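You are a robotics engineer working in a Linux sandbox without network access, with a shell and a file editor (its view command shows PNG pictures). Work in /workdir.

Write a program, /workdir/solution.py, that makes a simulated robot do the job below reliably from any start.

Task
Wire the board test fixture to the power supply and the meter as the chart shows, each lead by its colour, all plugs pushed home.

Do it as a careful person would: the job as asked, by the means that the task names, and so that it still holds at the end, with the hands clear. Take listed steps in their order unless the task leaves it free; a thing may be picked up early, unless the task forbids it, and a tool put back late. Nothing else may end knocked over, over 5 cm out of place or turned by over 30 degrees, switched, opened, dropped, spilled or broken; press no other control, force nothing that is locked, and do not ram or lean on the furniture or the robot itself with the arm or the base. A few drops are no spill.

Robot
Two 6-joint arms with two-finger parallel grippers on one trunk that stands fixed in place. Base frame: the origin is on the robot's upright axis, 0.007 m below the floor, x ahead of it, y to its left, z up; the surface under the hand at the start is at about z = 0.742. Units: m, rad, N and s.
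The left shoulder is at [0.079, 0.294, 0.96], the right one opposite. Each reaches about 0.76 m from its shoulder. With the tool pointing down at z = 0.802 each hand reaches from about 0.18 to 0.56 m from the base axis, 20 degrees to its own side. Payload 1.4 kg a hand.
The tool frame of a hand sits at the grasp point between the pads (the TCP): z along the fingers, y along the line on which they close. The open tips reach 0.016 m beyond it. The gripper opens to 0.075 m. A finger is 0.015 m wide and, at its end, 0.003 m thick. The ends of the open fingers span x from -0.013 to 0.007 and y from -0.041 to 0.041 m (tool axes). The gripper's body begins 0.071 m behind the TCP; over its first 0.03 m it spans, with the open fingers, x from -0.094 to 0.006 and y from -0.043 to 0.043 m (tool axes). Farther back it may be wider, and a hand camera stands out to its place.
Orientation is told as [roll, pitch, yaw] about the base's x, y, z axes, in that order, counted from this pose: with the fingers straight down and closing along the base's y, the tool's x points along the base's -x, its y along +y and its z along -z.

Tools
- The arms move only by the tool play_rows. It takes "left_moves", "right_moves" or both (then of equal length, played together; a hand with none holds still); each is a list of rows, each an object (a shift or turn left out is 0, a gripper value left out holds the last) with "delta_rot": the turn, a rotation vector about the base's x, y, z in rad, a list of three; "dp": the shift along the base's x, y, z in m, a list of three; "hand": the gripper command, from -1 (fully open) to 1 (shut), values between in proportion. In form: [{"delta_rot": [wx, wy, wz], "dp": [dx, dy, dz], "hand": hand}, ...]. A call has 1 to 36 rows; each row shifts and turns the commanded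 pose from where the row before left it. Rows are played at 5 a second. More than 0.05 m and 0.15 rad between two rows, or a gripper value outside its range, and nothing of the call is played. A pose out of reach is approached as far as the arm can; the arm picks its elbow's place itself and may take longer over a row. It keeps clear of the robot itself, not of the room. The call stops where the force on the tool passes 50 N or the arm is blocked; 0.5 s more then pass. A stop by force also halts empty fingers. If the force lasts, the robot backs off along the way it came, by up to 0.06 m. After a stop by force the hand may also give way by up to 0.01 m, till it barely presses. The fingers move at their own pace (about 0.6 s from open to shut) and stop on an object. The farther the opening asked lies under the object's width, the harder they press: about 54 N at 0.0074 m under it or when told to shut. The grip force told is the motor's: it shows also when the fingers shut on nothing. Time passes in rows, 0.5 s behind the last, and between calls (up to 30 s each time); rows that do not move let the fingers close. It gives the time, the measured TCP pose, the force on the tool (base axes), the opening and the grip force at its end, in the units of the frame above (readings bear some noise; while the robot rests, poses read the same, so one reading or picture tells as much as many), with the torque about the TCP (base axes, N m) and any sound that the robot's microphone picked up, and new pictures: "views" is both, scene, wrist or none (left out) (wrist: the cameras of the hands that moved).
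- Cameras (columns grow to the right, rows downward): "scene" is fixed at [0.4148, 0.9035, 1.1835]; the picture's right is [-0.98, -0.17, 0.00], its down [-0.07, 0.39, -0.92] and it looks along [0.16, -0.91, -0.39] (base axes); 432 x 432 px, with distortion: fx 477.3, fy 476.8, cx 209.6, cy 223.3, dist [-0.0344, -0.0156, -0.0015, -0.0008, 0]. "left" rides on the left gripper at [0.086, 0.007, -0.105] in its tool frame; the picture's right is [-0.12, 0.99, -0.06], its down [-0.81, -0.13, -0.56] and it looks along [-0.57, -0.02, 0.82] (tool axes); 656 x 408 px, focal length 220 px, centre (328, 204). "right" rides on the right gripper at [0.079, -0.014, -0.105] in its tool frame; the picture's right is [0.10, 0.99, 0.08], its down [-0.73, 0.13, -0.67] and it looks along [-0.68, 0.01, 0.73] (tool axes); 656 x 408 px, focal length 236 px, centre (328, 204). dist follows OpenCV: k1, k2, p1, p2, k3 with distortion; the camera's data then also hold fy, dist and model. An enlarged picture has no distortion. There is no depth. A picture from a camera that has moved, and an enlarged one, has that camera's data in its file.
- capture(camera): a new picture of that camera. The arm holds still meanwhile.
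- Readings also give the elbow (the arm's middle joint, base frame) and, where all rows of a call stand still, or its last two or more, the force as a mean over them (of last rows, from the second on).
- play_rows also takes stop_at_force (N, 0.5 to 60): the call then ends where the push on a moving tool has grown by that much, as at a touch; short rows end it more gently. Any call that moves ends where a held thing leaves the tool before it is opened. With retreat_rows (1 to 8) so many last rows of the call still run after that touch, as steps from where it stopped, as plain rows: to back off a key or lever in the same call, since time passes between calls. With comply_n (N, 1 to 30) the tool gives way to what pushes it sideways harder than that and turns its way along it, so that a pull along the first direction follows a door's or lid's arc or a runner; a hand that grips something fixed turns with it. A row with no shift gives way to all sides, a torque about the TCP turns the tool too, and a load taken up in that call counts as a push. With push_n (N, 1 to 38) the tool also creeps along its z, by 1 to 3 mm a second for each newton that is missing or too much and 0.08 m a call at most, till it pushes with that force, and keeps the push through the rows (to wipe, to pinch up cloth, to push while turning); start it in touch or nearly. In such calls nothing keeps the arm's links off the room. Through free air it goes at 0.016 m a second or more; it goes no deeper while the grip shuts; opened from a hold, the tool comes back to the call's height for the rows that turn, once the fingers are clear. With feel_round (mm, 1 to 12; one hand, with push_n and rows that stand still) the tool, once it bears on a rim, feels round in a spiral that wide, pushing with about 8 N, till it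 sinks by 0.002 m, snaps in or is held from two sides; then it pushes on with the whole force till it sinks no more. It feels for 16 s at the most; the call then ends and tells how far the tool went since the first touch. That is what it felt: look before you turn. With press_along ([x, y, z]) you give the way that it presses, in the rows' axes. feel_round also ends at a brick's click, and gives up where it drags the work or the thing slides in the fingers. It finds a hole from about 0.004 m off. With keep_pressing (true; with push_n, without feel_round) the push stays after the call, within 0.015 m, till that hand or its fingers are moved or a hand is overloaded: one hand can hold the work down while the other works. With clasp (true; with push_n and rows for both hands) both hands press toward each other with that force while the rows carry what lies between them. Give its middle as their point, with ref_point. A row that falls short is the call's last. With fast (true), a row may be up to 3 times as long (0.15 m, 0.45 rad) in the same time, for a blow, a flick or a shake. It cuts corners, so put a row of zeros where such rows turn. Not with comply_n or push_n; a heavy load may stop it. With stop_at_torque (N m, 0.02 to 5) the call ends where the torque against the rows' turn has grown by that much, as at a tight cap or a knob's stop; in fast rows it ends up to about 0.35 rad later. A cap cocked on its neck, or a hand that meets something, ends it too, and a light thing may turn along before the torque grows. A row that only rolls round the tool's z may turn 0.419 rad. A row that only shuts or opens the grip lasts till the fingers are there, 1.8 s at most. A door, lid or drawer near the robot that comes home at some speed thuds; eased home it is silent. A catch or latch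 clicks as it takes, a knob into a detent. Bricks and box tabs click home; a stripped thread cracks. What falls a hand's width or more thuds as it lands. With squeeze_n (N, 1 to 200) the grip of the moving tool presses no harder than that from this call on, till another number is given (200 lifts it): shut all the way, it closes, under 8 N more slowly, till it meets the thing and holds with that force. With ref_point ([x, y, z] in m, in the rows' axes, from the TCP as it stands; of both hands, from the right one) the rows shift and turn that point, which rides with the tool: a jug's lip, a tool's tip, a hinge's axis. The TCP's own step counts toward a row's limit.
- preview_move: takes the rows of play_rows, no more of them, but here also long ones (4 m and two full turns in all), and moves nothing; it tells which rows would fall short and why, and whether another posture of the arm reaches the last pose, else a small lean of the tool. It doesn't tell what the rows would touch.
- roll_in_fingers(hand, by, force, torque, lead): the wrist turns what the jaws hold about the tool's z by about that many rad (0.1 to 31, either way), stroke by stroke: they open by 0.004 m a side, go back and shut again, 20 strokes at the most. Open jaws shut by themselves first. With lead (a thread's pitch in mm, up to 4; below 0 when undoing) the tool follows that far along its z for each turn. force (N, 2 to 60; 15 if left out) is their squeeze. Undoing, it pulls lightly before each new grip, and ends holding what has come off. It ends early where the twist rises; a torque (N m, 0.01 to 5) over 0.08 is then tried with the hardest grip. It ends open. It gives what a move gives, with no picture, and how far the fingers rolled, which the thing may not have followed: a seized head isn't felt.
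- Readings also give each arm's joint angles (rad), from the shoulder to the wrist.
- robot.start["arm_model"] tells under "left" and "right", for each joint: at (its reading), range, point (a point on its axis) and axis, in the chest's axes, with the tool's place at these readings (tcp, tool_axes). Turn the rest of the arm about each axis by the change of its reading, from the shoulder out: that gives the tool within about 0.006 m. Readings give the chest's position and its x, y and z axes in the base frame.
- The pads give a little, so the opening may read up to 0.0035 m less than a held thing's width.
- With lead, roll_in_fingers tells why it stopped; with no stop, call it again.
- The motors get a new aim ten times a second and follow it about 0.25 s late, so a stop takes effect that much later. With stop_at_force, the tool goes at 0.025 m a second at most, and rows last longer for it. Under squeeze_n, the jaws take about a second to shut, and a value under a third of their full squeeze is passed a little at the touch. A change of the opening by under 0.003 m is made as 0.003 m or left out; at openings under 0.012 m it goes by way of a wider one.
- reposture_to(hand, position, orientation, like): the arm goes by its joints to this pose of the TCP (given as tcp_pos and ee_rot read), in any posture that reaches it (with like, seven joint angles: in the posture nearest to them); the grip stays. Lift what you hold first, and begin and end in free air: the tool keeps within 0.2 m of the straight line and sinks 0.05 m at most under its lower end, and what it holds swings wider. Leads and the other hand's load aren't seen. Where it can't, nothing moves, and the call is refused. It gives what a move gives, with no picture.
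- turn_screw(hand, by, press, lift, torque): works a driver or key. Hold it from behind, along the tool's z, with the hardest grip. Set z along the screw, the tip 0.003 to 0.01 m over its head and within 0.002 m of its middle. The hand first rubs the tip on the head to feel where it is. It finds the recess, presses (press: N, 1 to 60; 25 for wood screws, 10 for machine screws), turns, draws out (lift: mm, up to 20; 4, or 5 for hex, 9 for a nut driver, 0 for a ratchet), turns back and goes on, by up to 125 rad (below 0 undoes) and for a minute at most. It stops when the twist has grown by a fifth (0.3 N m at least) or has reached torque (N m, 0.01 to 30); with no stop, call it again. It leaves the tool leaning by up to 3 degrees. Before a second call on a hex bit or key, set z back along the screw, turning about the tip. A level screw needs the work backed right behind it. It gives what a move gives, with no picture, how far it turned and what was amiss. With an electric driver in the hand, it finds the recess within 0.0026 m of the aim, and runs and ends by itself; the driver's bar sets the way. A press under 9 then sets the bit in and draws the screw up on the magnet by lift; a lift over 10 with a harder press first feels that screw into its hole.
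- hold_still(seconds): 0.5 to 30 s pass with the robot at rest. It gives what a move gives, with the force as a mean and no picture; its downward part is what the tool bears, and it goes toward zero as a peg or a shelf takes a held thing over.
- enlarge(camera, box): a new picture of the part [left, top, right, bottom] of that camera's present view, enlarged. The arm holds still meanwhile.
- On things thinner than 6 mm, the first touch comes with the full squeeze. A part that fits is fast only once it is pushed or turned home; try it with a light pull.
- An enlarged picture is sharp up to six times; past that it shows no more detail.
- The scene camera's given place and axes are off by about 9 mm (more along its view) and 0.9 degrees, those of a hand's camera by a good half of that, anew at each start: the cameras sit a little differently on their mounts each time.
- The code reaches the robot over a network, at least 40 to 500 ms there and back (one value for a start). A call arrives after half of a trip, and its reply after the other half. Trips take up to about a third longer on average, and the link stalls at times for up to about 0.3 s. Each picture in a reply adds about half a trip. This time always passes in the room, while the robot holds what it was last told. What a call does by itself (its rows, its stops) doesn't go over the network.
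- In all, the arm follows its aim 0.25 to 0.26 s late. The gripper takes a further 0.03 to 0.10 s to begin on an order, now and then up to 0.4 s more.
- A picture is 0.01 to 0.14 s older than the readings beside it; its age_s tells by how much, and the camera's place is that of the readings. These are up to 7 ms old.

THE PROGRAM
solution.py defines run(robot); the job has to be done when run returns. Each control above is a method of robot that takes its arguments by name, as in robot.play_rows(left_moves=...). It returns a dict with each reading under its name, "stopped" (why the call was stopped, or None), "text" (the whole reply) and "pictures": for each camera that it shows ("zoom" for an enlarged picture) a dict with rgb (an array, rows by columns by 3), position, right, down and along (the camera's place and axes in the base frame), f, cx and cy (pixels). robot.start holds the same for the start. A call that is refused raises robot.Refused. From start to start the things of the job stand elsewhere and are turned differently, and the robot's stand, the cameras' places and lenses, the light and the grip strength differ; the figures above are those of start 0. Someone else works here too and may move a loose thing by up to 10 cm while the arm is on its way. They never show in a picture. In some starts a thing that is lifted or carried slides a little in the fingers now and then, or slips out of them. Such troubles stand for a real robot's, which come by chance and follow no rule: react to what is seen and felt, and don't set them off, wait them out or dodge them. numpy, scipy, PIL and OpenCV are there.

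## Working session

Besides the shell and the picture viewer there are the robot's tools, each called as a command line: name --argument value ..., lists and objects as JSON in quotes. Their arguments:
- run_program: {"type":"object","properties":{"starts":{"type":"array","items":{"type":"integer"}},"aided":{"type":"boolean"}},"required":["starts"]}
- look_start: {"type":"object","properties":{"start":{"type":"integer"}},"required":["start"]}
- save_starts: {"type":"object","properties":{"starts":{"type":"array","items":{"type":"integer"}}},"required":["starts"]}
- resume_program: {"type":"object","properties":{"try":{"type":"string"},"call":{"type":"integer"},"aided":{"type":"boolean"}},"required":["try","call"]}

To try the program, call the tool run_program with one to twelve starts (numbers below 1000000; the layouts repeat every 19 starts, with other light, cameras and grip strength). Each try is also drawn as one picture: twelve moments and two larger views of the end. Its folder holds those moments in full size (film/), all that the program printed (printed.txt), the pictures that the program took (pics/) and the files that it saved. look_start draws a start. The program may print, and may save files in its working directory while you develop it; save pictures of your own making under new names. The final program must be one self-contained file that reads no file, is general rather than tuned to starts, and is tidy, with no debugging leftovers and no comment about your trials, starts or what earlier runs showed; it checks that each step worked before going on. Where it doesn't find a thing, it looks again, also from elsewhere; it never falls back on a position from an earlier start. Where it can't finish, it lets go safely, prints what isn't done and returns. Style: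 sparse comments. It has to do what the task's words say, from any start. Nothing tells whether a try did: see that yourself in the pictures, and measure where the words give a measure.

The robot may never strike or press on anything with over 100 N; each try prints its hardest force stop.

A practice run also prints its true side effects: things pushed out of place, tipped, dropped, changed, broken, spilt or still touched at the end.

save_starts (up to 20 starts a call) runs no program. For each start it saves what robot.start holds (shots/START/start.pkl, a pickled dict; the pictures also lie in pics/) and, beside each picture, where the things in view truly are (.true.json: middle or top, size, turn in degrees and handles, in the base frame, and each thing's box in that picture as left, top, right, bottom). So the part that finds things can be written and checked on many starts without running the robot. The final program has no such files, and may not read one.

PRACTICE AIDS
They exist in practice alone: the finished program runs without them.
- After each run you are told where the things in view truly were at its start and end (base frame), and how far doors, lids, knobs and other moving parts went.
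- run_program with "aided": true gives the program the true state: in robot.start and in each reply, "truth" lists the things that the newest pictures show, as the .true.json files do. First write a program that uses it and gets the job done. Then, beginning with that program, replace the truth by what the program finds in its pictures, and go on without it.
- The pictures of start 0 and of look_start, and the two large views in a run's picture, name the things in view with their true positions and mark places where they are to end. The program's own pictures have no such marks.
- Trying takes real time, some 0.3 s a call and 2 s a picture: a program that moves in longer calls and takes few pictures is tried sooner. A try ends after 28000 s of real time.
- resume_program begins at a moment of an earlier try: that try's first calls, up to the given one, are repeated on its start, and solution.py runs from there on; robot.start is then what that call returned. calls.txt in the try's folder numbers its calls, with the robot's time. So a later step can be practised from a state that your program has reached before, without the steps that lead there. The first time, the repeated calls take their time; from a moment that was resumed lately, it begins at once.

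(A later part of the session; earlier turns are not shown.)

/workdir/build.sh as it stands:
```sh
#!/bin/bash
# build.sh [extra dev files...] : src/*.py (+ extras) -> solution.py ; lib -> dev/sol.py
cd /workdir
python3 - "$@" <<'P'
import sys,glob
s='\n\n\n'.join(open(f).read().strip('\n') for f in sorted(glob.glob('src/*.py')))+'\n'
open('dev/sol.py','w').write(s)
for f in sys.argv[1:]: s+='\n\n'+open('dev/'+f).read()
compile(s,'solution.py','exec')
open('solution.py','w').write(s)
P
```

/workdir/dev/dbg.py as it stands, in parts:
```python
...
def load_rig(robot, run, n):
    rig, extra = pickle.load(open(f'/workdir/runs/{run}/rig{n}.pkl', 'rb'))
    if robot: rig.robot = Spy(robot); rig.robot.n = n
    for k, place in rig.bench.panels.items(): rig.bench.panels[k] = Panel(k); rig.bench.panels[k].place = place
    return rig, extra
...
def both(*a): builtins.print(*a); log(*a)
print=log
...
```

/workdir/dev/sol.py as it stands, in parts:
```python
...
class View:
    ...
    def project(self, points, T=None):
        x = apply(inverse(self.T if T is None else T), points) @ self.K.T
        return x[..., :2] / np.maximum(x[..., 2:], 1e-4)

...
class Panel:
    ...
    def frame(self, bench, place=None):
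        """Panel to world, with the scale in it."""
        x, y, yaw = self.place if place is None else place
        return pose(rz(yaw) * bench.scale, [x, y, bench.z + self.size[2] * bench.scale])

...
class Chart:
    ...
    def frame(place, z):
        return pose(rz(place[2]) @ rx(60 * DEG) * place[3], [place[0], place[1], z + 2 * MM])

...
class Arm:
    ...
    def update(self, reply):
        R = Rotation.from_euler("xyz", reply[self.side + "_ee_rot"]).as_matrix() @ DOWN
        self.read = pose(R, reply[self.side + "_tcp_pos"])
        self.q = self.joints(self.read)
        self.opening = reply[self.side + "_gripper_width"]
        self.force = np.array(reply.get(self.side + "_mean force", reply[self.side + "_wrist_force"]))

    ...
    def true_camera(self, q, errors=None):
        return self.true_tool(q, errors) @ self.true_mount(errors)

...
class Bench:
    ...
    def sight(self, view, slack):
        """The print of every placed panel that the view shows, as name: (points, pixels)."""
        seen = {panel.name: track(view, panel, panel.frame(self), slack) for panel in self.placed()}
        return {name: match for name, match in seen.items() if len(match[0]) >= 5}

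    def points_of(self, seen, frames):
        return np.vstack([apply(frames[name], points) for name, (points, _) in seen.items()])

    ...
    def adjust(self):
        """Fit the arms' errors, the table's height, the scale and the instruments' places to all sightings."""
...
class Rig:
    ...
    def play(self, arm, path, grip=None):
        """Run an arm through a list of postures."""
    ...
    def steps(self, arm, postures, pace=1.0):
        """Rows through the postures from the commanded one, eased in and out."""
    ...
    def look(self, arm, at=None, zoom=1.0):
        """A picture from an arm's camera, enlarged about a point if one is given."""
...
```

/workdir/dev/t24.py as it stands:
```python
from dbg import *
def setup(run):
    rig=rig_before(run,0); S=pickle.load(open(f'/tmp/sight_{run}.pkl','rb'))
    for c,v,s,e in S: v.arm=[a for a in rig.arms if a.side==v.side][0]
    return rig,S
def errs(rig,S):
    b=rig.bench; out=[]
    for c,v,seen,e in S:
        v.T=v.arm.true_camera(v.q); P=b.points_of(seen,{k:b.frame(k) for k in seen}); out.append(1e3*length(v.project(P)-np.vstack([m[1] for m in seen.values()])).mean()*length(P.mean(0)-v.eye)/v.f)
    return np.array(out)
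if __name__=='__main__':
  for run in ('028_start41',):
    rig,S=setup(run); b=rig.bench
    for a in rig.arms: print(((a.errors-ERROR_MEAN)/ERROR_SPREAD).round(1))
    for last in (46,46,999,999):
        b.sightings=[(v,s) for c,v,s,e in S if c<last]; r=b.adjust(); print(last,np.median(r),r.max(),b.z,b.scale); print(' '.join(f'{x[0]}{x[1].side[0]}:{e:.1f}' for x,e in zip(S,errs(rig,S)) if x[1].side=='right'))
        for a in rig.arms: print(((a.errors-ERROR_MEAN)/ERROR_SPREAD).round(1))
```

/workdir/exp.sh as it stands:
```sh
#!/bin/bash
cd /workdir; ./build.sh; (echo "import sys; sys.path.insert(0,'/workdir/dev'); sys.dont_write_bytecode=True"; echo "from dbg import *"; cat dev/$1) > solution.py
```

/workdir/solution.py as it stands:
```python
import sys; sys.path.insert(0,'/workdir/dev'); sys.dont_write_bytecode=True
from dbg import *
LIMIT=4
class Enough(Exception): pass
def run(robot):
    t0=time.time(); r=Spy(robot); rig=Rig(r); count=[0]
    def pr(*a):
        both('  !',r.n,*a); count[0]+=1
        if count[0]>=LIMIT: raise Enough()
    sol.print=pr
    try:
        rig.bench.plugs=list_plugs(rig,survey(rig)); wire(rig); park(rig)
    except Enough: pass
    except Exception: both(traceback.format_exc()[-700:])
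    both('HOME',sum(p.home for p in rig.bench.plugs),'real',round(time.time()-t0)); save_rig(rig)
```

```bash
cd /workdir/dev; cat > t25.py <<'E'
from t24 import *
def loads(q):
    pitch, side = q[1]+q[2]+q[3], q[4]-np.pi/2
    wrist=(0.94+0.62*np.cos(side))*np.sin(pitch); elbow=wrist+5.4*np.sin(q[1]+q[2]-ELBOW_BEND)
    return np.array([elbow+8.8*np.sin(q[1]),elbow,wrist,.62*np.sin(side)*np.cos(pitch)])
rig,S=setup('028_start41'); b=rig.bench
b.sightings=[(v,s) for c,v,s,e in S]; b.adjust(); rows=[]
for (c,v,seen,e),E in zip(S,errs(rig,S)):
    if v.side!='right': continue
    a=v.arm; P=b.points_of(seen,{k:b.frame(k) for k in seen}); uv=np.vstack([m[1] for m in seen.values()])
    d=least_squares(lambda d:np.r_[(v.project(P,a.true_camera(v.q+d))-uv).ravel()/.2,d/.01],np.zeros(6)).x
    rows.append((loads(v.q)[2],f'{c:4} n{len(P):2} e{E:4.1f} q {v.q.round(2)} L {loads(v.q).round(2)} d {np.int32(d*1e3)}'))
for r in sorted(rows): print(r[1])
E
python3 t25.py
```

```text
  50 n20 e 3.9 q [-0.12  0.71  1.29  1.4   1.26  0.36] L [10.66  4.9  -0.4   0.18] d [-4  2 -5  2  3  0]
 445 n 5 e 2.5 q [0.45 0.68 1.36 1.31 1.08 0.23] L [10.49  4.96 -0.31  0.28] d [-2  0 -2  0  1  0]
 380 n 6 e 2.7 q [0.21 0.65 1.32 1.31 0.96 0.52] L [10.48  5.12 -0.2   0.35] d [ -6  20 -31  22  -2  -6]
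 379 n 5 e 2.5 q [0.21 0.65 1.32 1.31 0.96 0.52] L [10.48  5.12 -0.2   0.35] d [-3  3 -1 -4  0 -2]
 422 n 6 e 3.4 q [0.05 0.57 1.35 1.32 1.11 0.47] L [ 9.95  5.22 -0.15  0.27] d [ -7   4   4 -10  -4  -8]
 421 n 6 e 3.2 q [0.05 0.57 1.35 1.32 1.11 0.47] L [ 9.95  5.22 -0.15  0.27] d [-3  2 -1 -4  0 -2]
 116 n 6 e 2.9 q [0.23 0.84 1.43 0.84 1.14 0.92] L [11.43  4.89  0.05  0.26] d [ -4  13 -19  15   0  -2]
  38 n11 e 9.4 q [0.33 1.05 0.63 1.41 2.09 1.69] L [13.08  5.43  0.08 -0.31] d [10 -5 15  5 -3  4]
  42 n13 e 4.5 q [ 0.36  0.97  0.8   1.26  1.63 -1.43] L [12.84  5.57  0.18 -0.04] d [ 7 -3  5  5  1  2]
   8 n19 e 2.0 q [0.61 0.13 1.67 1.21 1.62 0.4 ] L [ 6.73  5.61  0.21 -0.03] d [ 0  0 -1  1  2  3]
   4 n29 e 2.6 q [-0.01 -0.11  1.91  1.18  1.6   0.19] L [ 4.69  5.65  0.25 -0.02] d [ 0  0  2  0 -1  0]
  36 n39 e15.1 q [0.14 1.13 0.77 1.03 0.7  0.71] L [13.61  5.65  0.28  0.46] d [ 15 -22  47 -17  -2   5]
 118 n 7 e 3.6 q [0.27 0.93 1.15 0.87 1.1  1.86] L [12.54  5.49  0.28  0.28] d [-3  0 -4  3  6 -3]
  40 n22 e 2.8 q [ 1.05  1.06  0.91  0.93  2.44 -0.95] L [13.34  5.65  0.32 -0.46] d [ -3   6 -10   1   4  -2]
 155 n10 e 0.9 q [0.6  0.87 0.88 1.13 1.75 0.69] L [12.52  5.78  0.38 -0.11] d [  0   8 -14   5  -2  -5]
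 112 n 6 e 2.7 q [0.06 0.86 1.07 0.92 0.78 1.26] L [12.44  5.76  0.4   0.42] d [-6  0 -1  0 -4 -1]
 152 n11 e 2.2 q [0.61 0.91 0.76 1.19 1.77 0.69] L [12.73  5.77  0.42 -0.12] d [ -2   5 -13   4  -4  -7]
  88 n 6 e 1.6 q [ 0.16  0.25  1.62  0.99  1.15 -1.3 ] L [7.97 5.82 0.42 0.24] d [-5  4  0  0 -3  0]
 121 n17 e 0.8 q [0.26 0.76 0.86 1.22 1.18 1.46] L [11.83  5.75  0.44  0.23] d [ 0  2 -1 -1  1  0]
 392 n13 e 3.4 q [0.01 0.85 0.87 1.11 1.29 1.35] L [12.47  5.85  0.47  0.16] d [ 4  0  2  0  0 -1]
 430 n13 e 4.0 q [-0.03  0.87  0.9   1.04  1.02  1.27] L [12.62  5.87  0.47  0.31] d [ 5 -1  1  2  0  0]
 404 n14 e 3.0 q [0.21 0.63 1.05 1.09 0.97 1.43] L [11.06  5.89  0.53  0.32] d [ 0  0 -3  0  6  0]
 437 n19 e 1.3 q [0.07 0.82 0.91 1.02 0.85 1.39] L [12.34  5.93  0.55  0.38] d [-1  0  0  0  1  0]
 407 n13 e 2.0 q [0.06 0.67 0.94 1.14 0.96 1.22] L [11.27  5.84  0.55  0.33] d [ 0 -1 -2 -1  0  0]
 377 n13 e 2.1 q [0.07 0.8  0.93 1.01 1.   0.99] L [12.26  5.96  0.58  0.31] d [ 2  0 -2  0  0  0]
 441 n13 e11.2 q [-0.08  0.91  0.79  1.02  0.91  1.16] L [12.93  5.95  0.59  0.35] d [12 -3  5  5 -1  2]
 447 n13 e 1.9 q [0.04 0.83 0.91 0.98 1.17 1.22] L [12.48  6.    0.62  0.22] d [3 0 0 0 0 0]
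 365 n 5 e 1.6 q [ 0.93  0.44  1.91  0.34  1.8  -0.95] L [ 9.09  5.32  0.68 -0.13] d [-17  -2  -8  13 -27  -9]
  32 n15 e 2.4 q [ 0.36  0.64  1.44  0.54  0.8  -1.86] L [11.12  5.9   0.69  0.37] d [ 3  0 -2  5  0  0]
 385 n10 e 9.1 q [0.01 0.9  0.83 0.92 1.11 0.83] L [12.98  6.09  0.7   0.25] d [10 -1  2  3 -1  1]
 419 n13 e 2.2 q [-0.17  0.64  1.1   0.87  1.    1.57] L [11.39  6.12  0.74  0.29] d [ 0  2 -2 -2  0  0]
 110 n 5 e 2.8 q [0.62 0.02 2.25 0.38 1.7  1.71] L [ 5.74  5.61  0.75 -0.07] d [-13   1  -3   3  -9  -8]
 370 n 8 e 2.4 q [ 0.91  0.51  1.47  0.56  1.99 -1.29] L [10.47  6.19  0.86 -0.21] d [ 0  1 -2  0 -3  0]
 210 n 5 e 1.9 q [ 0.44  0.5   1.3   0.71  1.07 -1.63] L [10.46  6.28  0.88  0.24] d [-3  0  0  0  0  2]
  44 n19 e 4.7 q [0.76 0.45 1.69 0.35 2.17 1.85] L [ 9.8   6.    0.88 -0.28] d [-7  1  0 -5  0 -7]
  34 n12 e 0.8 q [-0.2   0.21  2.45 -0.32  1.1   1.86] L [6.46 4.65 1.07 0.2 ] d [ 0  4  0 -6  0  0]
 276 n 9 e 3.0 q [ 0.6   0.38  1.38  0.56  1.48 -1.08] L [9.78 6.53 1.13 0.04] d [-1  2 -3  0  3  6]
  30 n28 e 3.3 q [ 0.7   0.35  2.32 -0.44  2.11 -1.87] L [ 7.7   4.66  1.16 -0.2 ] d [-5 -1  4 -6  0  0]
 142 n 6 e 0.6 q [ 1.04  0.34  2.4  -0.53  2.04 -1.55] L [ 7.36  4.43  1.2  -0.17] d [-14 -11   6   0 -30   2]
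 148 n17 e 0.9 q [ 0.97  0.35  2.41 -0.6   1.97 -1.6 ] L [ 7.39  4.38  1.25 -0.14] d [ 0  0  2 -4 -1  1]
 144 n 5 e 1.2 q [ 0.97  0.35  2.41 -0.6   1.97 -1.6 ] L [ 7.39  4.39  1.25 -0.14] d [-3 -4 -1  7 -9  4]
```

```bash
cd /workdir; cat > dev/e11.py <<'E'
def run(robot):
    rig,_=load_rig(robot,'028_start41',48); b=rig.bench; a=rig.arms[1]
    for x in rig.arms: x.update(robot.start); x.aim=x.read
    def chk(tag):
        v=rig.look(a); seen=b.sight(v,.03)
        if not seen: both(tag,'none'); return
        P=b.points_of(seen,{k:b.frame(k) for k in seen}); uv=np.vstack([m[1] for m in seen.values()])
        d=least_squares(lambda d:np.r_[(v.project(P,a.true_camera(v.q+d))-uv).ravel()/.2,d/.01],np.zeros(6)).x
        ja=np.delete(rig.reply.get('right_joint angles',np.zeros(7)),2)
        both(tag,len(P),'q',v.q.round(3),'ik-read',np.int32((a.q-ja)*1e3),'d',np.int32(d*1e3),'F',a.force,rig.reply.get('chest position'),np.ravel(rig.reply.get('chest axes'))[[1,2,5]])
    rig.reply=robot.start; chk('now'); rig.reply=robot.hold_still(seconds=2); chk('later'); q=a.q.copy()
    for dq in ([.05,0,0,0,0,0],[0,0,0,0,0,0],[0,-.1,.1,0,0,0],[0,-.2,.2,0,0,0],[0,-.3,.3,0,0,0],[0,-.4,.4,0,0,0],[0,-.4,.2,.2,0,0],[.3,0,0,0,.3,0],[.6,0,0,0,.7,0]):
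        rig.play(a,rig.steps(a,[q+dq])); chk(dq)
E
./exp.sh e11.py
```

```text
(no output)
```

resume_program --try "028_start41" --call 35

```text
start 41: the program ran to its end; ended at 119 s after 21 calls; force stops 0; side effects: none; picture: runs/029_start41/film.png
truly, at the start (base frame, m): red test lead middle [0.5, 0.349, 0.743]; red plug middle [0.377, 0.301, 0.746], turned 69.0 degrees; red plug middle [0.393, 0.342, 0.746], turned 69.0 degrees; black test lead middle [0.686, 0.318, 0.743]; black plug middle [0.527, 0.28, 0.746], turned 86.0 degrees; black plug middle [0.6, 0.338, 0.746], turned 113.0 degrees; white test lead middle [0.464, -0.246, 0.765]; white plug middle [0.371, -0.329, 0.745], turned 119.0 degrees; white plug middle [0.351, -0.29, 0.744], turned 119.0 degrees; yellow test lead middle [0.568, -0.317, 0.743]; yellow plug middle [0.499, -0.437, 0.746], turned 158.0 degrees; yellow plug middle [0.443, -0.361, 0.746], turned 127.0 degrees; bench power supply middle [0.543, 0.182, 0.767], turned -88.0 degrees; bench meter middle [0.537, -0.18, 0.763], turned -83.0 degrees; board test fixture middle [0.513, -0.011, 0.759], turned -97.0 degrees
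truly, at the end (base frame, m): red test lead middle [0.5, 0.349, 0.743]; red plug middle [0.377, 0.301, 0.746], turned 69.0 degrees; red plug middle [0.393, 0.342, 0.746], turned 69.0 degrees; black test lead middle [0.686, 0.318, 0.743]; black plug middle [0.527, 0.28, 0.746], turned 86.0 degrees; black plug middle [0.6, 0.338, 0.746], turned 113.0 degrees; white test lead middle [0.464, -0.246, 0.765]; white plug middle [0.371, -0.329, 0.745], turned 119.0 degrees; white plug middle [0.351, -0.29, 0.744], turned 119.0 degrees; yellow test lead middle [0.568, -0.317, 0.743]; yellow plug middle [0.499, -0.437, 0.746], turned 158.0 degrees; yellow plug middle [0.443, -0.361, 0.746], turned 127.0 degrees; board test fixture middle [0.513, -0.011, 0.759], turned -97.0 degrees; bench power supply middle [0.543, 0.182, 0.767], turned -88.0 degrees; bench meter middle [0.537, -0.18, 0.763], turned -83.0 degrees; wiring chart middle [0.742, 0.052, 0.87], turned -89.0 degrees
now 39 q [0.135 1.129 0.773 1.032 0.705 0.708] ik-read [ 0  2 -3  4  0 -2] d [ 11 -10  20  -5  -1   2] F [1.4 0.6 0.4] [-0.0, -0.0, 0.9599] [0. 0. 0.]
later 39 q [0.135 1.129 0.773 1.032 0.705 0.707] ik-read [-2  0 -3  4  0 -2] d [ 11 -10  20  -5  -1   2] F [1.4 0.6 0.4] [-0.0, -0.0, 0.9599] [0. 0. 0.]
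[0.05, 0, 0, 0, 0, 0] 36 q [0.184 1.138 0.761 1.041 0.705 0.704] ik-read [ 0  2 -4  3  0 -1] d [11 -9 19 -4 -2  2] F [ 1.4 -0.8 -0.2] [-0.0, -0.0, 0.9599] [0. 0. 0.]
[0, 0, 0, 0, 0, 0] 37 q [0.142 1.138 0.76  1.041 0.705 0.699] ik-read [0 0 0 0 0 0] d [ 17 -10  21  -6  -2   2] F [1.1 0.2 0.2] [-0.0, -0.0, 0.9599] [0. 0. 0.]
[0, -0.1, 0.1, 0, 0, 0] 38 q [0.144 1.064 0.858 1.04  0.704 0.701] ik-read [ 0 -1  6 -4  0  2] d [10  0  4  0 -1  0] F [7.9 1.  0.3] [-0.0, -0.0, 0.9599] [0. 0. 0.]
[0, -0.2, 0.2, 0, 0, 0] 39 q [0.144 0.961 0.96  1.04  0.704 0.702] ik-read [ 0 -2  2 -3  0  0] d [  3   6 -12   7   0   0] F [ 5.2  0.3 -0.1] [-0.0, -0.0, 0.9599] [0. 0. 0.]
[0, -0.3, 0.3, 0, 0, 0] 38 q [0.145 0.858 1.064 1.043 0.704 0.701] ik-read [ 0  0 -2  0 -1  0] d [  0  10 -22  10   0  -1] F [5.3 0.6 0.2] [-0.0, -0.0, 0.9599] [0. 0. 0.]
[0, -0.4, 0.4, 0, 0, 0] 36 q [0.143 0.762 1.161 1.043 0.703 0.699] ik-read [ 0  0  0  0  0 -1] d [  0   8 -18   9   0  -1] F [4.7 1.9 0.1] [-0.0, -0.0, 0.9599] [0. 0. 0.]
[0, -0.4, 0.2, 0.2, 0, 0] 35 q [0.141 0.752 0.984 1.222 0.703 0.699] ik-read [ 0  2 -2  2  0 -1] d [  0   5 -15   5   1  -1] F [-3.5 -0.1 -2.4] [-0.0, -0.0, 0.9599] [0. 0. 0.]
[0.3, 0, 0, 0, 0.3, 0] 29 q [0.432 1.136 0.76  1.049 0.983 0.7  ] ik-read [ 0  1 -2  3  0  0] d [10 -3  4  0 -2  4] F [-2.8 -0.9  0. ] [-0.0, -0.0, 0.9599] [0. 0. 0.]
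[0.6, 0, 0, 0, 0.7, 0] 16 q [0.728 1.145 0.745 1.046 1.387 0.709] ik-read [0 0 0 0 0 0] d [ -3   7 -20   6   6   0] F [1.4 1.3 0.6] [-0.0, -0.0, 0.9599] [0. 0. 0.]
```

```bash
cd /workdir && ls && wc -l src/*.py && cat build.sh exp.sh ed.py && cat src/00_head.py src/01_note.py src/10_geom.py
```

```text
build.sh
dev
ed.py
exp.sh
lay.py
mon.py
pics
pics.py
runs
shots
solution.py
src
src_old1
start0
t1.py
v
    17 src/00_head.py
     2 src/01_note.py
    77 src/10_geom.py
    99 src/15_prints.py
    14 src/16_chartprint.py
    82 src/20_view.py
   167 src/30_panel.py
    84 src/35_chart.py
    88 src/38_shape.py
   133 src/40_arm.py
   138 src/45_plug.py
   209 src/50_bench.py
   255 src/60_rig.py
   111 src/70_survey.py
   216 src/75_find.py
   216 src/80_plan.py
   139 src/85_hands.py
   195 src/88_insert.py
    83 src/95_run.py
  2325 total
#!/bin/bash
# build.sh [extra dev files...] : src/*.py (+ extras) -> solution.py ; lib -> dev/sol.py
cd /workdir
python3 - "$@" <<'P'
import sys,glob
s='\n\n\n'.join(open(f).read().strip('\n') for f in sorted(glob.glob('src/*.py')))+'\n'
open('dev/sol.py','w').write(s)
for f in sys.argv[1:]: s+='\n\n'+open('dev/'+f).read()
compile(s,'solution.py','exec')
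open('solution.py','w').write(s)
P
#!/bin/bash
cd /workdir; ./build.sh; (echo "import sys; sys.path.insert(0,'/workdir/dev'); sys.dont_write_bytecode=True"; echo "from dbg import *"; cat dev/$1) > solution.py
def sub(f,a,b,n=1):
    f='/workdir/'+f; s=open(f).read(); assert s.count(a)>=1,(f,a); assert n!=1 or s.count(a)==1,(f,a,s.count(a)); open(f,'w').write(s.replace(a,b))
def cut(f,a,b,new):
    """replace from the start of a up to the start of b (None: end)"""
    f='/workdir/'+f; s=open(f).read(); i=s.index(a); j=len(s) if b is None else s.index(b,i+1); open(f,'w').write(s[:i]+new+s[j:])
"""Wire the board test fixture to the power supply and the meter."""
import base64
import contextlib
import itertools
import re
import zlib

import cv2
import numpy as np
from scipy.linalg import block_diag
from scipy.optimize import least_squares, linear_sum_assignment, minimize
from scipy.spatial.transform import Rotation

MM = 0.001
DEG = np.pi / 180
UP = np.array([0.0, 0.0, 1.0])
DOWN = np.diag([-1.0, 1.0, -1.0])
def note(*things):
    HOOK(*things)
# ---------------------------------------------------------------- geometry

def length(v):
    return np.linalg.norm(v, axis=-1)


def unit(v):
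    return np.asarray(v, float) / (length(v)[..., None] + 1e-12)


def turn(v):
    return cv2.Rodrigues(np.array(v, float))[0]


def turns(axis, angles):
    """Rotation matrices about one base axis."""
    c, s = np.cos(angles), np.sin(angles)
    R = np.zeros(np.shape(angles) + (3, 3))
    i, j = (axis + 1) % 3, (axis + 2) % 3
    R[..., axis, axis], R[..., i, i], R[..., j, j], R[..., i, j], R[..., j, i] = 1, c, c, -s, s
    return R


def rx(angles):
    return turns(0, angles)


def ry(angles):
    return turns(1, angles)


def rz(angles):
    return turns(2, angles)


def attitude(yaw, tilt, lean=0.0):
    """The tool's axes, counted from straight down; a tilt above zero lowers the camera."""
    return rz(yaw) @ ry(-tilt) @ rx(lean) @ DOWN


def wrap(a):
    return (a + np.pi) % (2 * np.pi) - np.pi


def heading(v):
    return np.arctan2(v[..., 1], v[..., 0])


def pose(R=np.eye(3), p=(0, 0, 0)):
    T = np.zeros(np.broadcast_shapes(np.shape(R)[:-2], np.shape(p)[:-1]) + (4, 4))
    T[..., :3, :3], T[..., :3, 3], T[..., 3, 3] = R, p, 1
    return T


def inverse(T):
    R = np.swapaxes(T[..., :3, :3], -1, -2)
    return pose(R, -(R @ T[..., :3, 3:])[..., 0])


def apply(T, points):
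    points = np.asarray(points, float)
    origin = T[..., None, :3, 3] if points.ndim > 1 else T[..., :3, 3]
    return points @ np.swapaxes(T[..., :3, :3], -1, -2) + origin


def shifted(T, d):
    return pose(T[..., :3, :3], T[..., :3, 3] + d)


def nudged(T, d):
    """T shifted by d[:3] and turned by d[3:] about its own origin, in the outer axes."""
    return pose(turn(d[3:6]) @ T[:3, :3], T[:3, 3] + d[:3])


def gap(A, B):
    """The nudge that takes A to B."""
    return np.r_[B[:3, 3] - A[:3, 3], Rotation.from_matrix(B[:3, :3] @ A[:3, :3].T).as_rotvec()]
```

```bash
cd /workdir && cat src/20_view.py src/30_panel.py && head -c 600 src/15_prints.py && echo && head -c 600 src/16_chartprint.py && wc -c src/15_prints.py src/16_chartprint.py
```

```text
# ---------------------------------------------------------------- pictures

class View:
    """A picture with its camera's matrix K, its pose as read and its best known pose T."""

    def __init__(self, picture):
        self.rgb = picture["rgb"]
        self.grey = self.rgb.max(axis=2).astype(np.float32)
        self.smooth = blur(np.float32(self.rgb), 0.7)
        self.size = np.array(self.grey.shape[::-1])
        self.f = picture["f"]
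        self.K = np.array([[self.f, 0, picture["cx"] - 0.5], [0, self.f, picture["cy"] - 0.5], [0, 0, 1]])
        axes = np.c_[picture["right"], picture["down"], picture["along"]]
        self.read = pose(Rotation.from_matrix(axes).as_matrix(), picture["position"])
        self.T = self.read
        self.balls = np.zeros((0, 4))

    @property
    def eye(self):
        return self.T[:3, 3]

    def project(self, points, T=None):
        x = apply(inverse(self.T if T is None else T), points) @ self.K.T
        return x[..., :2] / np.maximum(x[..., 2:], 1e-4)

    def rays(self, pixels):
        pixels = np.asarray(pixels, float)
        x = np.concatenate([pixels, np.ones(pixels.shape[:-1] + (1,))], axis=-1)
        return unit(x @ np.linalg.inv(self.K).T @ self.T[:3, :3].T)

    def at_height(self, pixels, z):
        d = self.rays(pixels)
        return self.T[:3, 3] + d * (z - self.T[2, 3]) / d[..., 2:]

    def shows(self, points, margin=0):
        uv = self.project(points)
        return ((uv >= margin) & (uv <= self.size - 1 - margin)).all(axis=-1)

    def sees(self, points):
        return self.shows(points, 8) & ~screened(self.eye, points, self.balls) & ~BODY.hides(self.eye, points)

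    def sample(self, pixels):
        """The logarithm of the colour at a grid of pixels."""
        return np.log(cv2.remap(self.smooth, np.float32(pixels), None, cv2.INTER_LINEAR, borderMode=cv2.BORDER_REPLICATE) + 12)

    def unhidden(self, depth=0.6):
        """The pixels that the robot does not cover, up to that distance."""
        mask = np.ones(self.grey.shape, np.uint8)
        angles = np.linspace(0, 2 * np.pi, 12, endpoint=False)
        for centre, radius in zip(self.balls[:, :3], self.balls[:, 3] * 1.1 + 0.5 * MM):
            ray = centre - self.eye
            if ray @ self.T[:3, 2] > radius + 5 * MM and length(ray) < depth:
                side = unit(np.cross(ray, self.T[:3, 1]))
                rim = np.outer(np.cos(angles), side) + np.outer(np.sin(angles), np.cross(unit(ray), side))
                cv2.fillConvexPoly(mask, np.int32(self.project(centre + radius * rim).round()), 0)
        return mask

    def homography(self, plane):
        return self.K @ (inverse(self.T) @ plane)[:3, [0, 1, 3]]

    def flatten(self, image, plane, size):
        """The image resampled on a plane whose axes are one dot long, and where that is valid."""
        H = self.homography(plane)
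        flags = cv2.WARP_INVERSE_MAP | cv2.INTER_LINEAR
        flat = cv2.warpPerspective(image, H, size, flags=flags, borderMode=cv2.BORDER_REPLICATE)
        valid = cv2.warpPerspective(np.full(self.grey.shape, 255, np.uint8), H, size, flags=flags) == 255
        depth = H[2, 0] * np.arange(size[0]) + H[2, 1] * np.arange(size[1])[:, None] + H[2, 2]
        return flat, valid & (depth > 0.02)


def blur(image, sigma):
    return cv2.GaussianBlur(image, (0, 0), sigma)


def summit(scores):
    """The highest inner score and its place to a fraction of a dot."""
    scores = np.nan_to_num(scores, nan=0, posinf=0, neginf=0)
    _, best, _, (x, y) = cv2.minMaxLoc(scores)
    if not (0 < x < scores.shape[1] - 1 and 0 < y < scores.shape[0] - 1):
        return 0.0, np.array([x, y], float)
    fine = [0.5 * (a - c) / (a - 2 * b + c - 1e-9) for a, b, c in (scores[y, x - 1:x + 2], scores[y - 1:y + 2, x])]
    return best, np.array([x, y]) + fine
# ---------------------------------------------------------------- instruments

# Width, depth and height of each case and the places of its sockets, in mm at scale 1.
CASES = {
    "supply": ((132, 151, 49.1), {"PLUS": (-40, -46), "MINUS": (0, -46), "USB": (40, -46)}),
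    "fixture": ((166, 109, 30), {"PLUS": (-60, -28), "MINUS": (-20, -28), "CHARGE": (20, -28), "PROBE": (60, -28)}),
    "meter": ((94, 156, 41.4), {"VOLTS": (-22, -48), "AMPS": (22, -48)}),
}
FITTINGS = {"supply": (-22, 22, -24, 24), "fixture": (-72, 72, -4, 48), "meter": (-24, 24, -26, 24)}
SLOTS = {"USB": (2.45, 6.2), "CHARGE": (1.7, 4.5)}
CLEAR = 1.8
DOT = 0.2 * MM
ART = np.array([[DOT, 0, -431.5 * DOT], [0, -DOT, 399.5 * DOT], [0, 0, 1]])


def unpack(code, rows, columns):
    bits = np.unpackbits(np.frombuffer(zlib.decompress(base64.b64decode(code)), np.uint8))
    return np.bitwise_xor.accumulate(bits[:rows * columns].reshape(rows, columns), axis=0)


class Panel:
    """The top face of an instrument: its print, its sockets and where it stands."""

    def __init__(self, name):
        self.name = name
        self.size = np.array(CASES[name][0]) * MM
        self.sockets = {label: np.array([x, y, 0]) * MM for label, (x, y) in CASES[name][1].items()}
        self.place = None
        self.patches = []
        art = np.zeros((800, 864), np.float32)
        x, y = np.meshgrid((np.arange(864) - 431.5) / 5, (399.5 - np.arange(800)) / 5)
        for label, (sx, sy) in CASES[name][1].items():
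            r = np.hypot(x - sx, y - sy)
            if label == "MINUS":
                art += (r < 3.1) & (r > 2.3)
                self.patches.append((sx - 6, sx + 6, sy - 6, sy + 6))
                continue
            hole = r < 2.2
            if label in SLOTS:
                hole = (abs(x - sx) < SLOTS[label][0] + 0.2) & (abs(y - sy) < SLOTS[label][1] + 0.2)
            art += 0.85 * ((r < 10.08) & ~hole)
            self.patches.append((sx - 14, sx + 14, sy - 12.5, sy + 14))
        for (x0, x1, y0, y1), code in PRINT[name].values():
            art[400 - 5 * y1:400 - 5 * y0, 432 + 5 * x0:432 + 5 * x1] = unpack(code, 5 * (y1 - y0), 5 * (x1 - x0))
            cuts = np.linspace(x0, x1, round((x1 - x0) / 19) + 1)
            self.patches += [(a, b, y0, y1) for a, b in zip(cuts, cuts[1:])]
        self.patches = np.array([[(a, c), (b, c), (b, d), (a, d)] for a, b, c, d in self.patches]) * MM
        self.arts = [cv2.resize(art, None, fx=0.5 ** k, fy=0.5 ** k, interpolation=cv2.INTER_AREA) for k in range(4)]

    def frame(self, bench, place=None):
        """Panel to world, with the scale in it."""
        x, y, yaw = self.place if place is None else place
        return pose(rz(yaw) * bench.scale, [x, y, bench.z + self.size[2] * bench.scale])

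    def draw(self, H, size):
        """The print as a camera would see it through the homography H."""
        middle = self.patches.mean(axis=(0, 1))
        ends = cv2.perspectiveTransform(np.array([[middle, middle + [DOT, 0], middle + [0, DOT]]]), H)[0]
        per_dot = np.linalg.norm(ends[1:] - ends[0], axis=1).max()
        over = 3 if per_dot < 0.8 else 2
        level = int(np.clip(np.floor(-np.log2(per_dot * over)), 0, 3))
        k = 2 ** level
        coarse = np.array([[k, 0, (k - 1) / 2], [0, k, (k - 1) / 2], [0, 0, 1]])
        fine = np.array([[over, 0, (over - 1) / 2], [0, over, (over - 1) / 2], [0, 0, 1]])
        big = cv2.warpPerspective(self.arts[level], fine @ H @ ART @ coarse, (size[0] * over, size[1] * over))
        return blur(cv2.resize(big, size, interpolation=cv2.INTER_AREA), 0.8)

    def scores(self, view, frame, reach):
        """For each patch of print in view: its middle, its expected pixel and its match at each shift."""
        corners = apply(frame, np.dstack([self.patches, np.zeros(self.patches.shape[:2])]))
        uv = view.project(corners)
        areas = np.array([cv2.contourArea(np.float32(np.clip(quad, -1e4, 1e4))) for quad in uv])
        seen = np.flatnonzero(view.shows(corners, -reach // 3).all(axis=1) & (areas > 40))
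        if len(seen) == 0 or view.T[2, 3] < frame[2, 3] + 5 * MM:
            return []
        low = np.floor(uv[seen].min(axis=(0, 1))).astype(int) - 2
        size = np.ceil(uv[seen].max(axis=(0, 1))).astype(int) + 3 - low
        model = self.draw(np.array([[1, 0, -low[0]], [0, 1, -low[1]], [0, 0, 1]]) @ view.homography(frame), tuple(size))
        pad = 2 * reach + 4
        grey = cv2.copyMakeBorder(blur(view.grey, 0.5), pad, pad, pad, pad, cv2.BORDER_REFLECT)
        found = []
        for i in seen:
            (x0, y0), (x1, y1) = np.floor(uv[i].min(axis=0)).astype(int), np.ceil(uv[i].max(axis=0)).astype(int) + 1
            mask = np.zeros((y1 - y0, x1 - x0), np.float32)
            cv2.fillConvexPoly(mask, np.int32(np.round(uv[i] - [x0, y0])), 1.0)
            patch = model[y0 - low[1]:y1 - low[1], x0 - low[0]:x1 - low[0]]
            n = mask.sum()
            patch = (patch - (patch * mask).sum() / n) * mask
            area = grey[y0 + pad - reach:y1 + pad + reach, x0 + pad - reach:x1 + pad + reach]
            area = area - area.mean()
            dot, total, squares = (cv2.matchTemplate(a, b, cv2.TM_CCORR)
                                   for a, b in ((area, patch), (area, mask), (area * area, mask)))
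            spread = np.sqrt(np.maximum(squares - total ** 2 / n, 16 * n))
            middle = np.r_[self.patches[i].mean(axis=0), 0]
            found.append((middle, view.project(apply(frame, middle)), dot / (spread * np.linalg.norm(patch) + 1e-6)))
        return found

    def match(self, view, frame, reach, least=0.75):
        """Points of the panel and the pixels at which the picture shows them."""
        found = self.scores(view, frame, reach)
        points, pixels = [], []
        if found:
            play = max(2, reach // 5)
            kernel = np.ones((2 * play + 1, 2 * play + 1))
            votes = sum(cv2.dilate(np.maximum(s - 0.5, 0) ** 2, kernel) for _, _, s in found)
            x, y = cv2.minMaxLoc(blur(votes, play / 2))[3]
            x0, y0 = max(x - play - 2, 0), max(y - play - 2, 0)
            for middle, expected, s in found:
                score, at = summit(s[y0:y + play + 3, x0:x + play + 3])
                if score > least:
                    points.append(middle)
                    pixels.append(expected + at + [x0, y0] - reach)
        return np.reshape(points, (-1, 3)), np.reshape(pixels, (-1, 2))


def resect(view, points, pixels, prior, shift, twist):
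    """The camera's pose from known points, held near the prior by so many m and rad."""
    noise = 0.12 * np.sqrt(view.f / 240)
    spread = np.repeat([shift, twist], 3)

    def errors(d):
        e = (view.project(points, nudged(prior, d * spread)) - pixels) / noise
        size = np.linalg.norm(e, axis=1, keepdims=True)
        return np.r_[(e / (1 + (size / 2) ** 2) ** 0.3).ravel(), d]

    d = least_squares(errors, gap(prior, view.T) / spread, max_nfev=25).x
    T = nudged(prior, d * spread)
    return T, np.linalg.norm(view.project(points, T) - pixels, axis=1) < 5 * noise


def track(view, panel, frame, slack):
    """Matches of a panel's print in a view whose pose may be off by the slack, in m at the panel."""
    prior = view.T
    distance = max(np.linalg.norm(frame[:3, 3] - prior[:3, 3]), 0.1)
    reach = int(np.clip(slack * view.f / distance, 5, 70))
    try:
        for reach, least in ((reach, 0.62), (max(reach // 4, 4), 0.7), (3, 0.8)):
            points, pixels = panel.match(view, frame, reach, least)
            if len(points) < 3:
                return points[:0], pixels[:0]
            view.T, good = resect(view, apply(frame, points), pixels, prior, slack / 2, slack * 2)
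    finally:
        view.T = prior
    if good.sum() < 3:
        good[:] = False
    return points[good], pixels[good]


def edge_field(image, faint):
    slopes = np.dstack([cv2.Sobel(image, -1, 1, 0), cv2.Sobel(image, -1, 0, 1)])
    return slopes / np.sqrt(blur((slopes ** 2).sum(axis=2), 1.5) + faint ** 2)[..., None]


def register(view, panel, frame, centre, slack):
    """Match the print round a point by its edges, much of which may be hidden.

    Returns how clearly the best match stands out, its strength and the pixel of the point.
    """
    expected, gain = view.project(centre), view.f / length(centre - view.eye)
    reach, (rows, columns) = int(slack * gain), np.indices(view.grey.shape)
    near = 1 / (1 + ((columns - expected[0]) ** 2 + (rows - expected[1]) ** 2) / (0.03 * gain) ** 2) ** 2
    model = np.float32(edge_field(panel.draw(view.homography(frame), tuple(view.size)), 0.3) * near[..., None])
    image = np.pad(edge_field(blur(view.grey, 0.7), 12), ((reach, reach), (reach, reach), (0, 0)))
    scores = cv2.matchTemplate(image, model, cv2.TM_CCORR) / np.float32((model ** 2).sum() + 1)
    best, at = summit(scores)
    cv2.circle(scores, np.int32(at), int(2.5 * MM * gain) + 1, 0, -1)
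    return best / (scores.max() + 0.02), best, expected + at - reach
PRINT = {
    "fixture": {
        "PLUS": ((-78, -43, -52, -41),
            "eNrNVDFywyAQXCSPRKGxKV1kbOUHKl14xnpKnuAyna/Ms3gKT8gLROAQCiDazEQFHKuD29tFAv7r01ur0X676EoQbn75WAGfkGcXacJw"
            "xgmXkH5ct5EfPtCGVZMc6CCxR2UVHUtUrmczarNcPAwnCpPxpynsG9NiDdQhFJA5B1mT4N3U0HvSaHzmqoQRjWwVx2VuIPiMy0P67pLl"
            "RLat2VNwDdy4ZoeZUnTwM3uXot1e82MudnSNIppywHYe5XQD+y5rsF1znnnf2pd52MSxTTMqxajoe6sI3vRfpQXKqa5k1RuZa+06FBhn"
            "Ga9IMExg8goO0Fva1S5uMALUL6kqTcOMqSS1Oh9v9C86Cyr8Dt+IQ6cUFeyihk/ngiNv1jBe1DfvL7GW1qn5Wpii/rs/ww8QaTL2"),
        "MINUS": ((-39, -2, -52, -41),
            "eNrdVEFO
# The lettering of the chart without its coloured lines, 2 mm a dot.
CHART_PRINT = (
    "eNrtV01oG0cU/nZ2LW2cZVdOTBBmI41btQ20BMUuJE6NtJXa4EKhguTSHoLbhJxNkoMDxhn/VDEhxk5PMTREJT302GMuhXVSqCmUuj3lFjlJS3tT"
    "3R4UYpy8mbWbHUWG0Et60IOdffO+N+/tzHvzZhZ4aWQdMRw7Q4zXyIrx4tqm8eRec/NiI5lJX21+baVHSYWlU9QiCMCCCqnawgC3vyeuMLIOTMys"
    "uMPF5J0FBOAFUvyQkACl0iKpEms4yJNUEg+BVI4epQGSA7PdpMJlD+s2gql1yW2UhYluiEfgKBAOIQ0pGy4N5mROdKnuR4sCoS85LzxLLRtxgX5T"
    "6qewh4YwMm3IbsAwQt8tJ23leAY5Ze8qTLIlP/SDJikWsD4SWDNzQPEmNT1ynNEj3QeHZsAAhyQJJ8WZJcbK4sBQqJYuad4a2oCfbU6YFkaXhZOw"
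    "lM8O/WcqnJp4VB2NCcw/D9+9UZAMEvO67v 9114 src/15_prints.py
 1410 src/16_chartprint.py
10524 total
```

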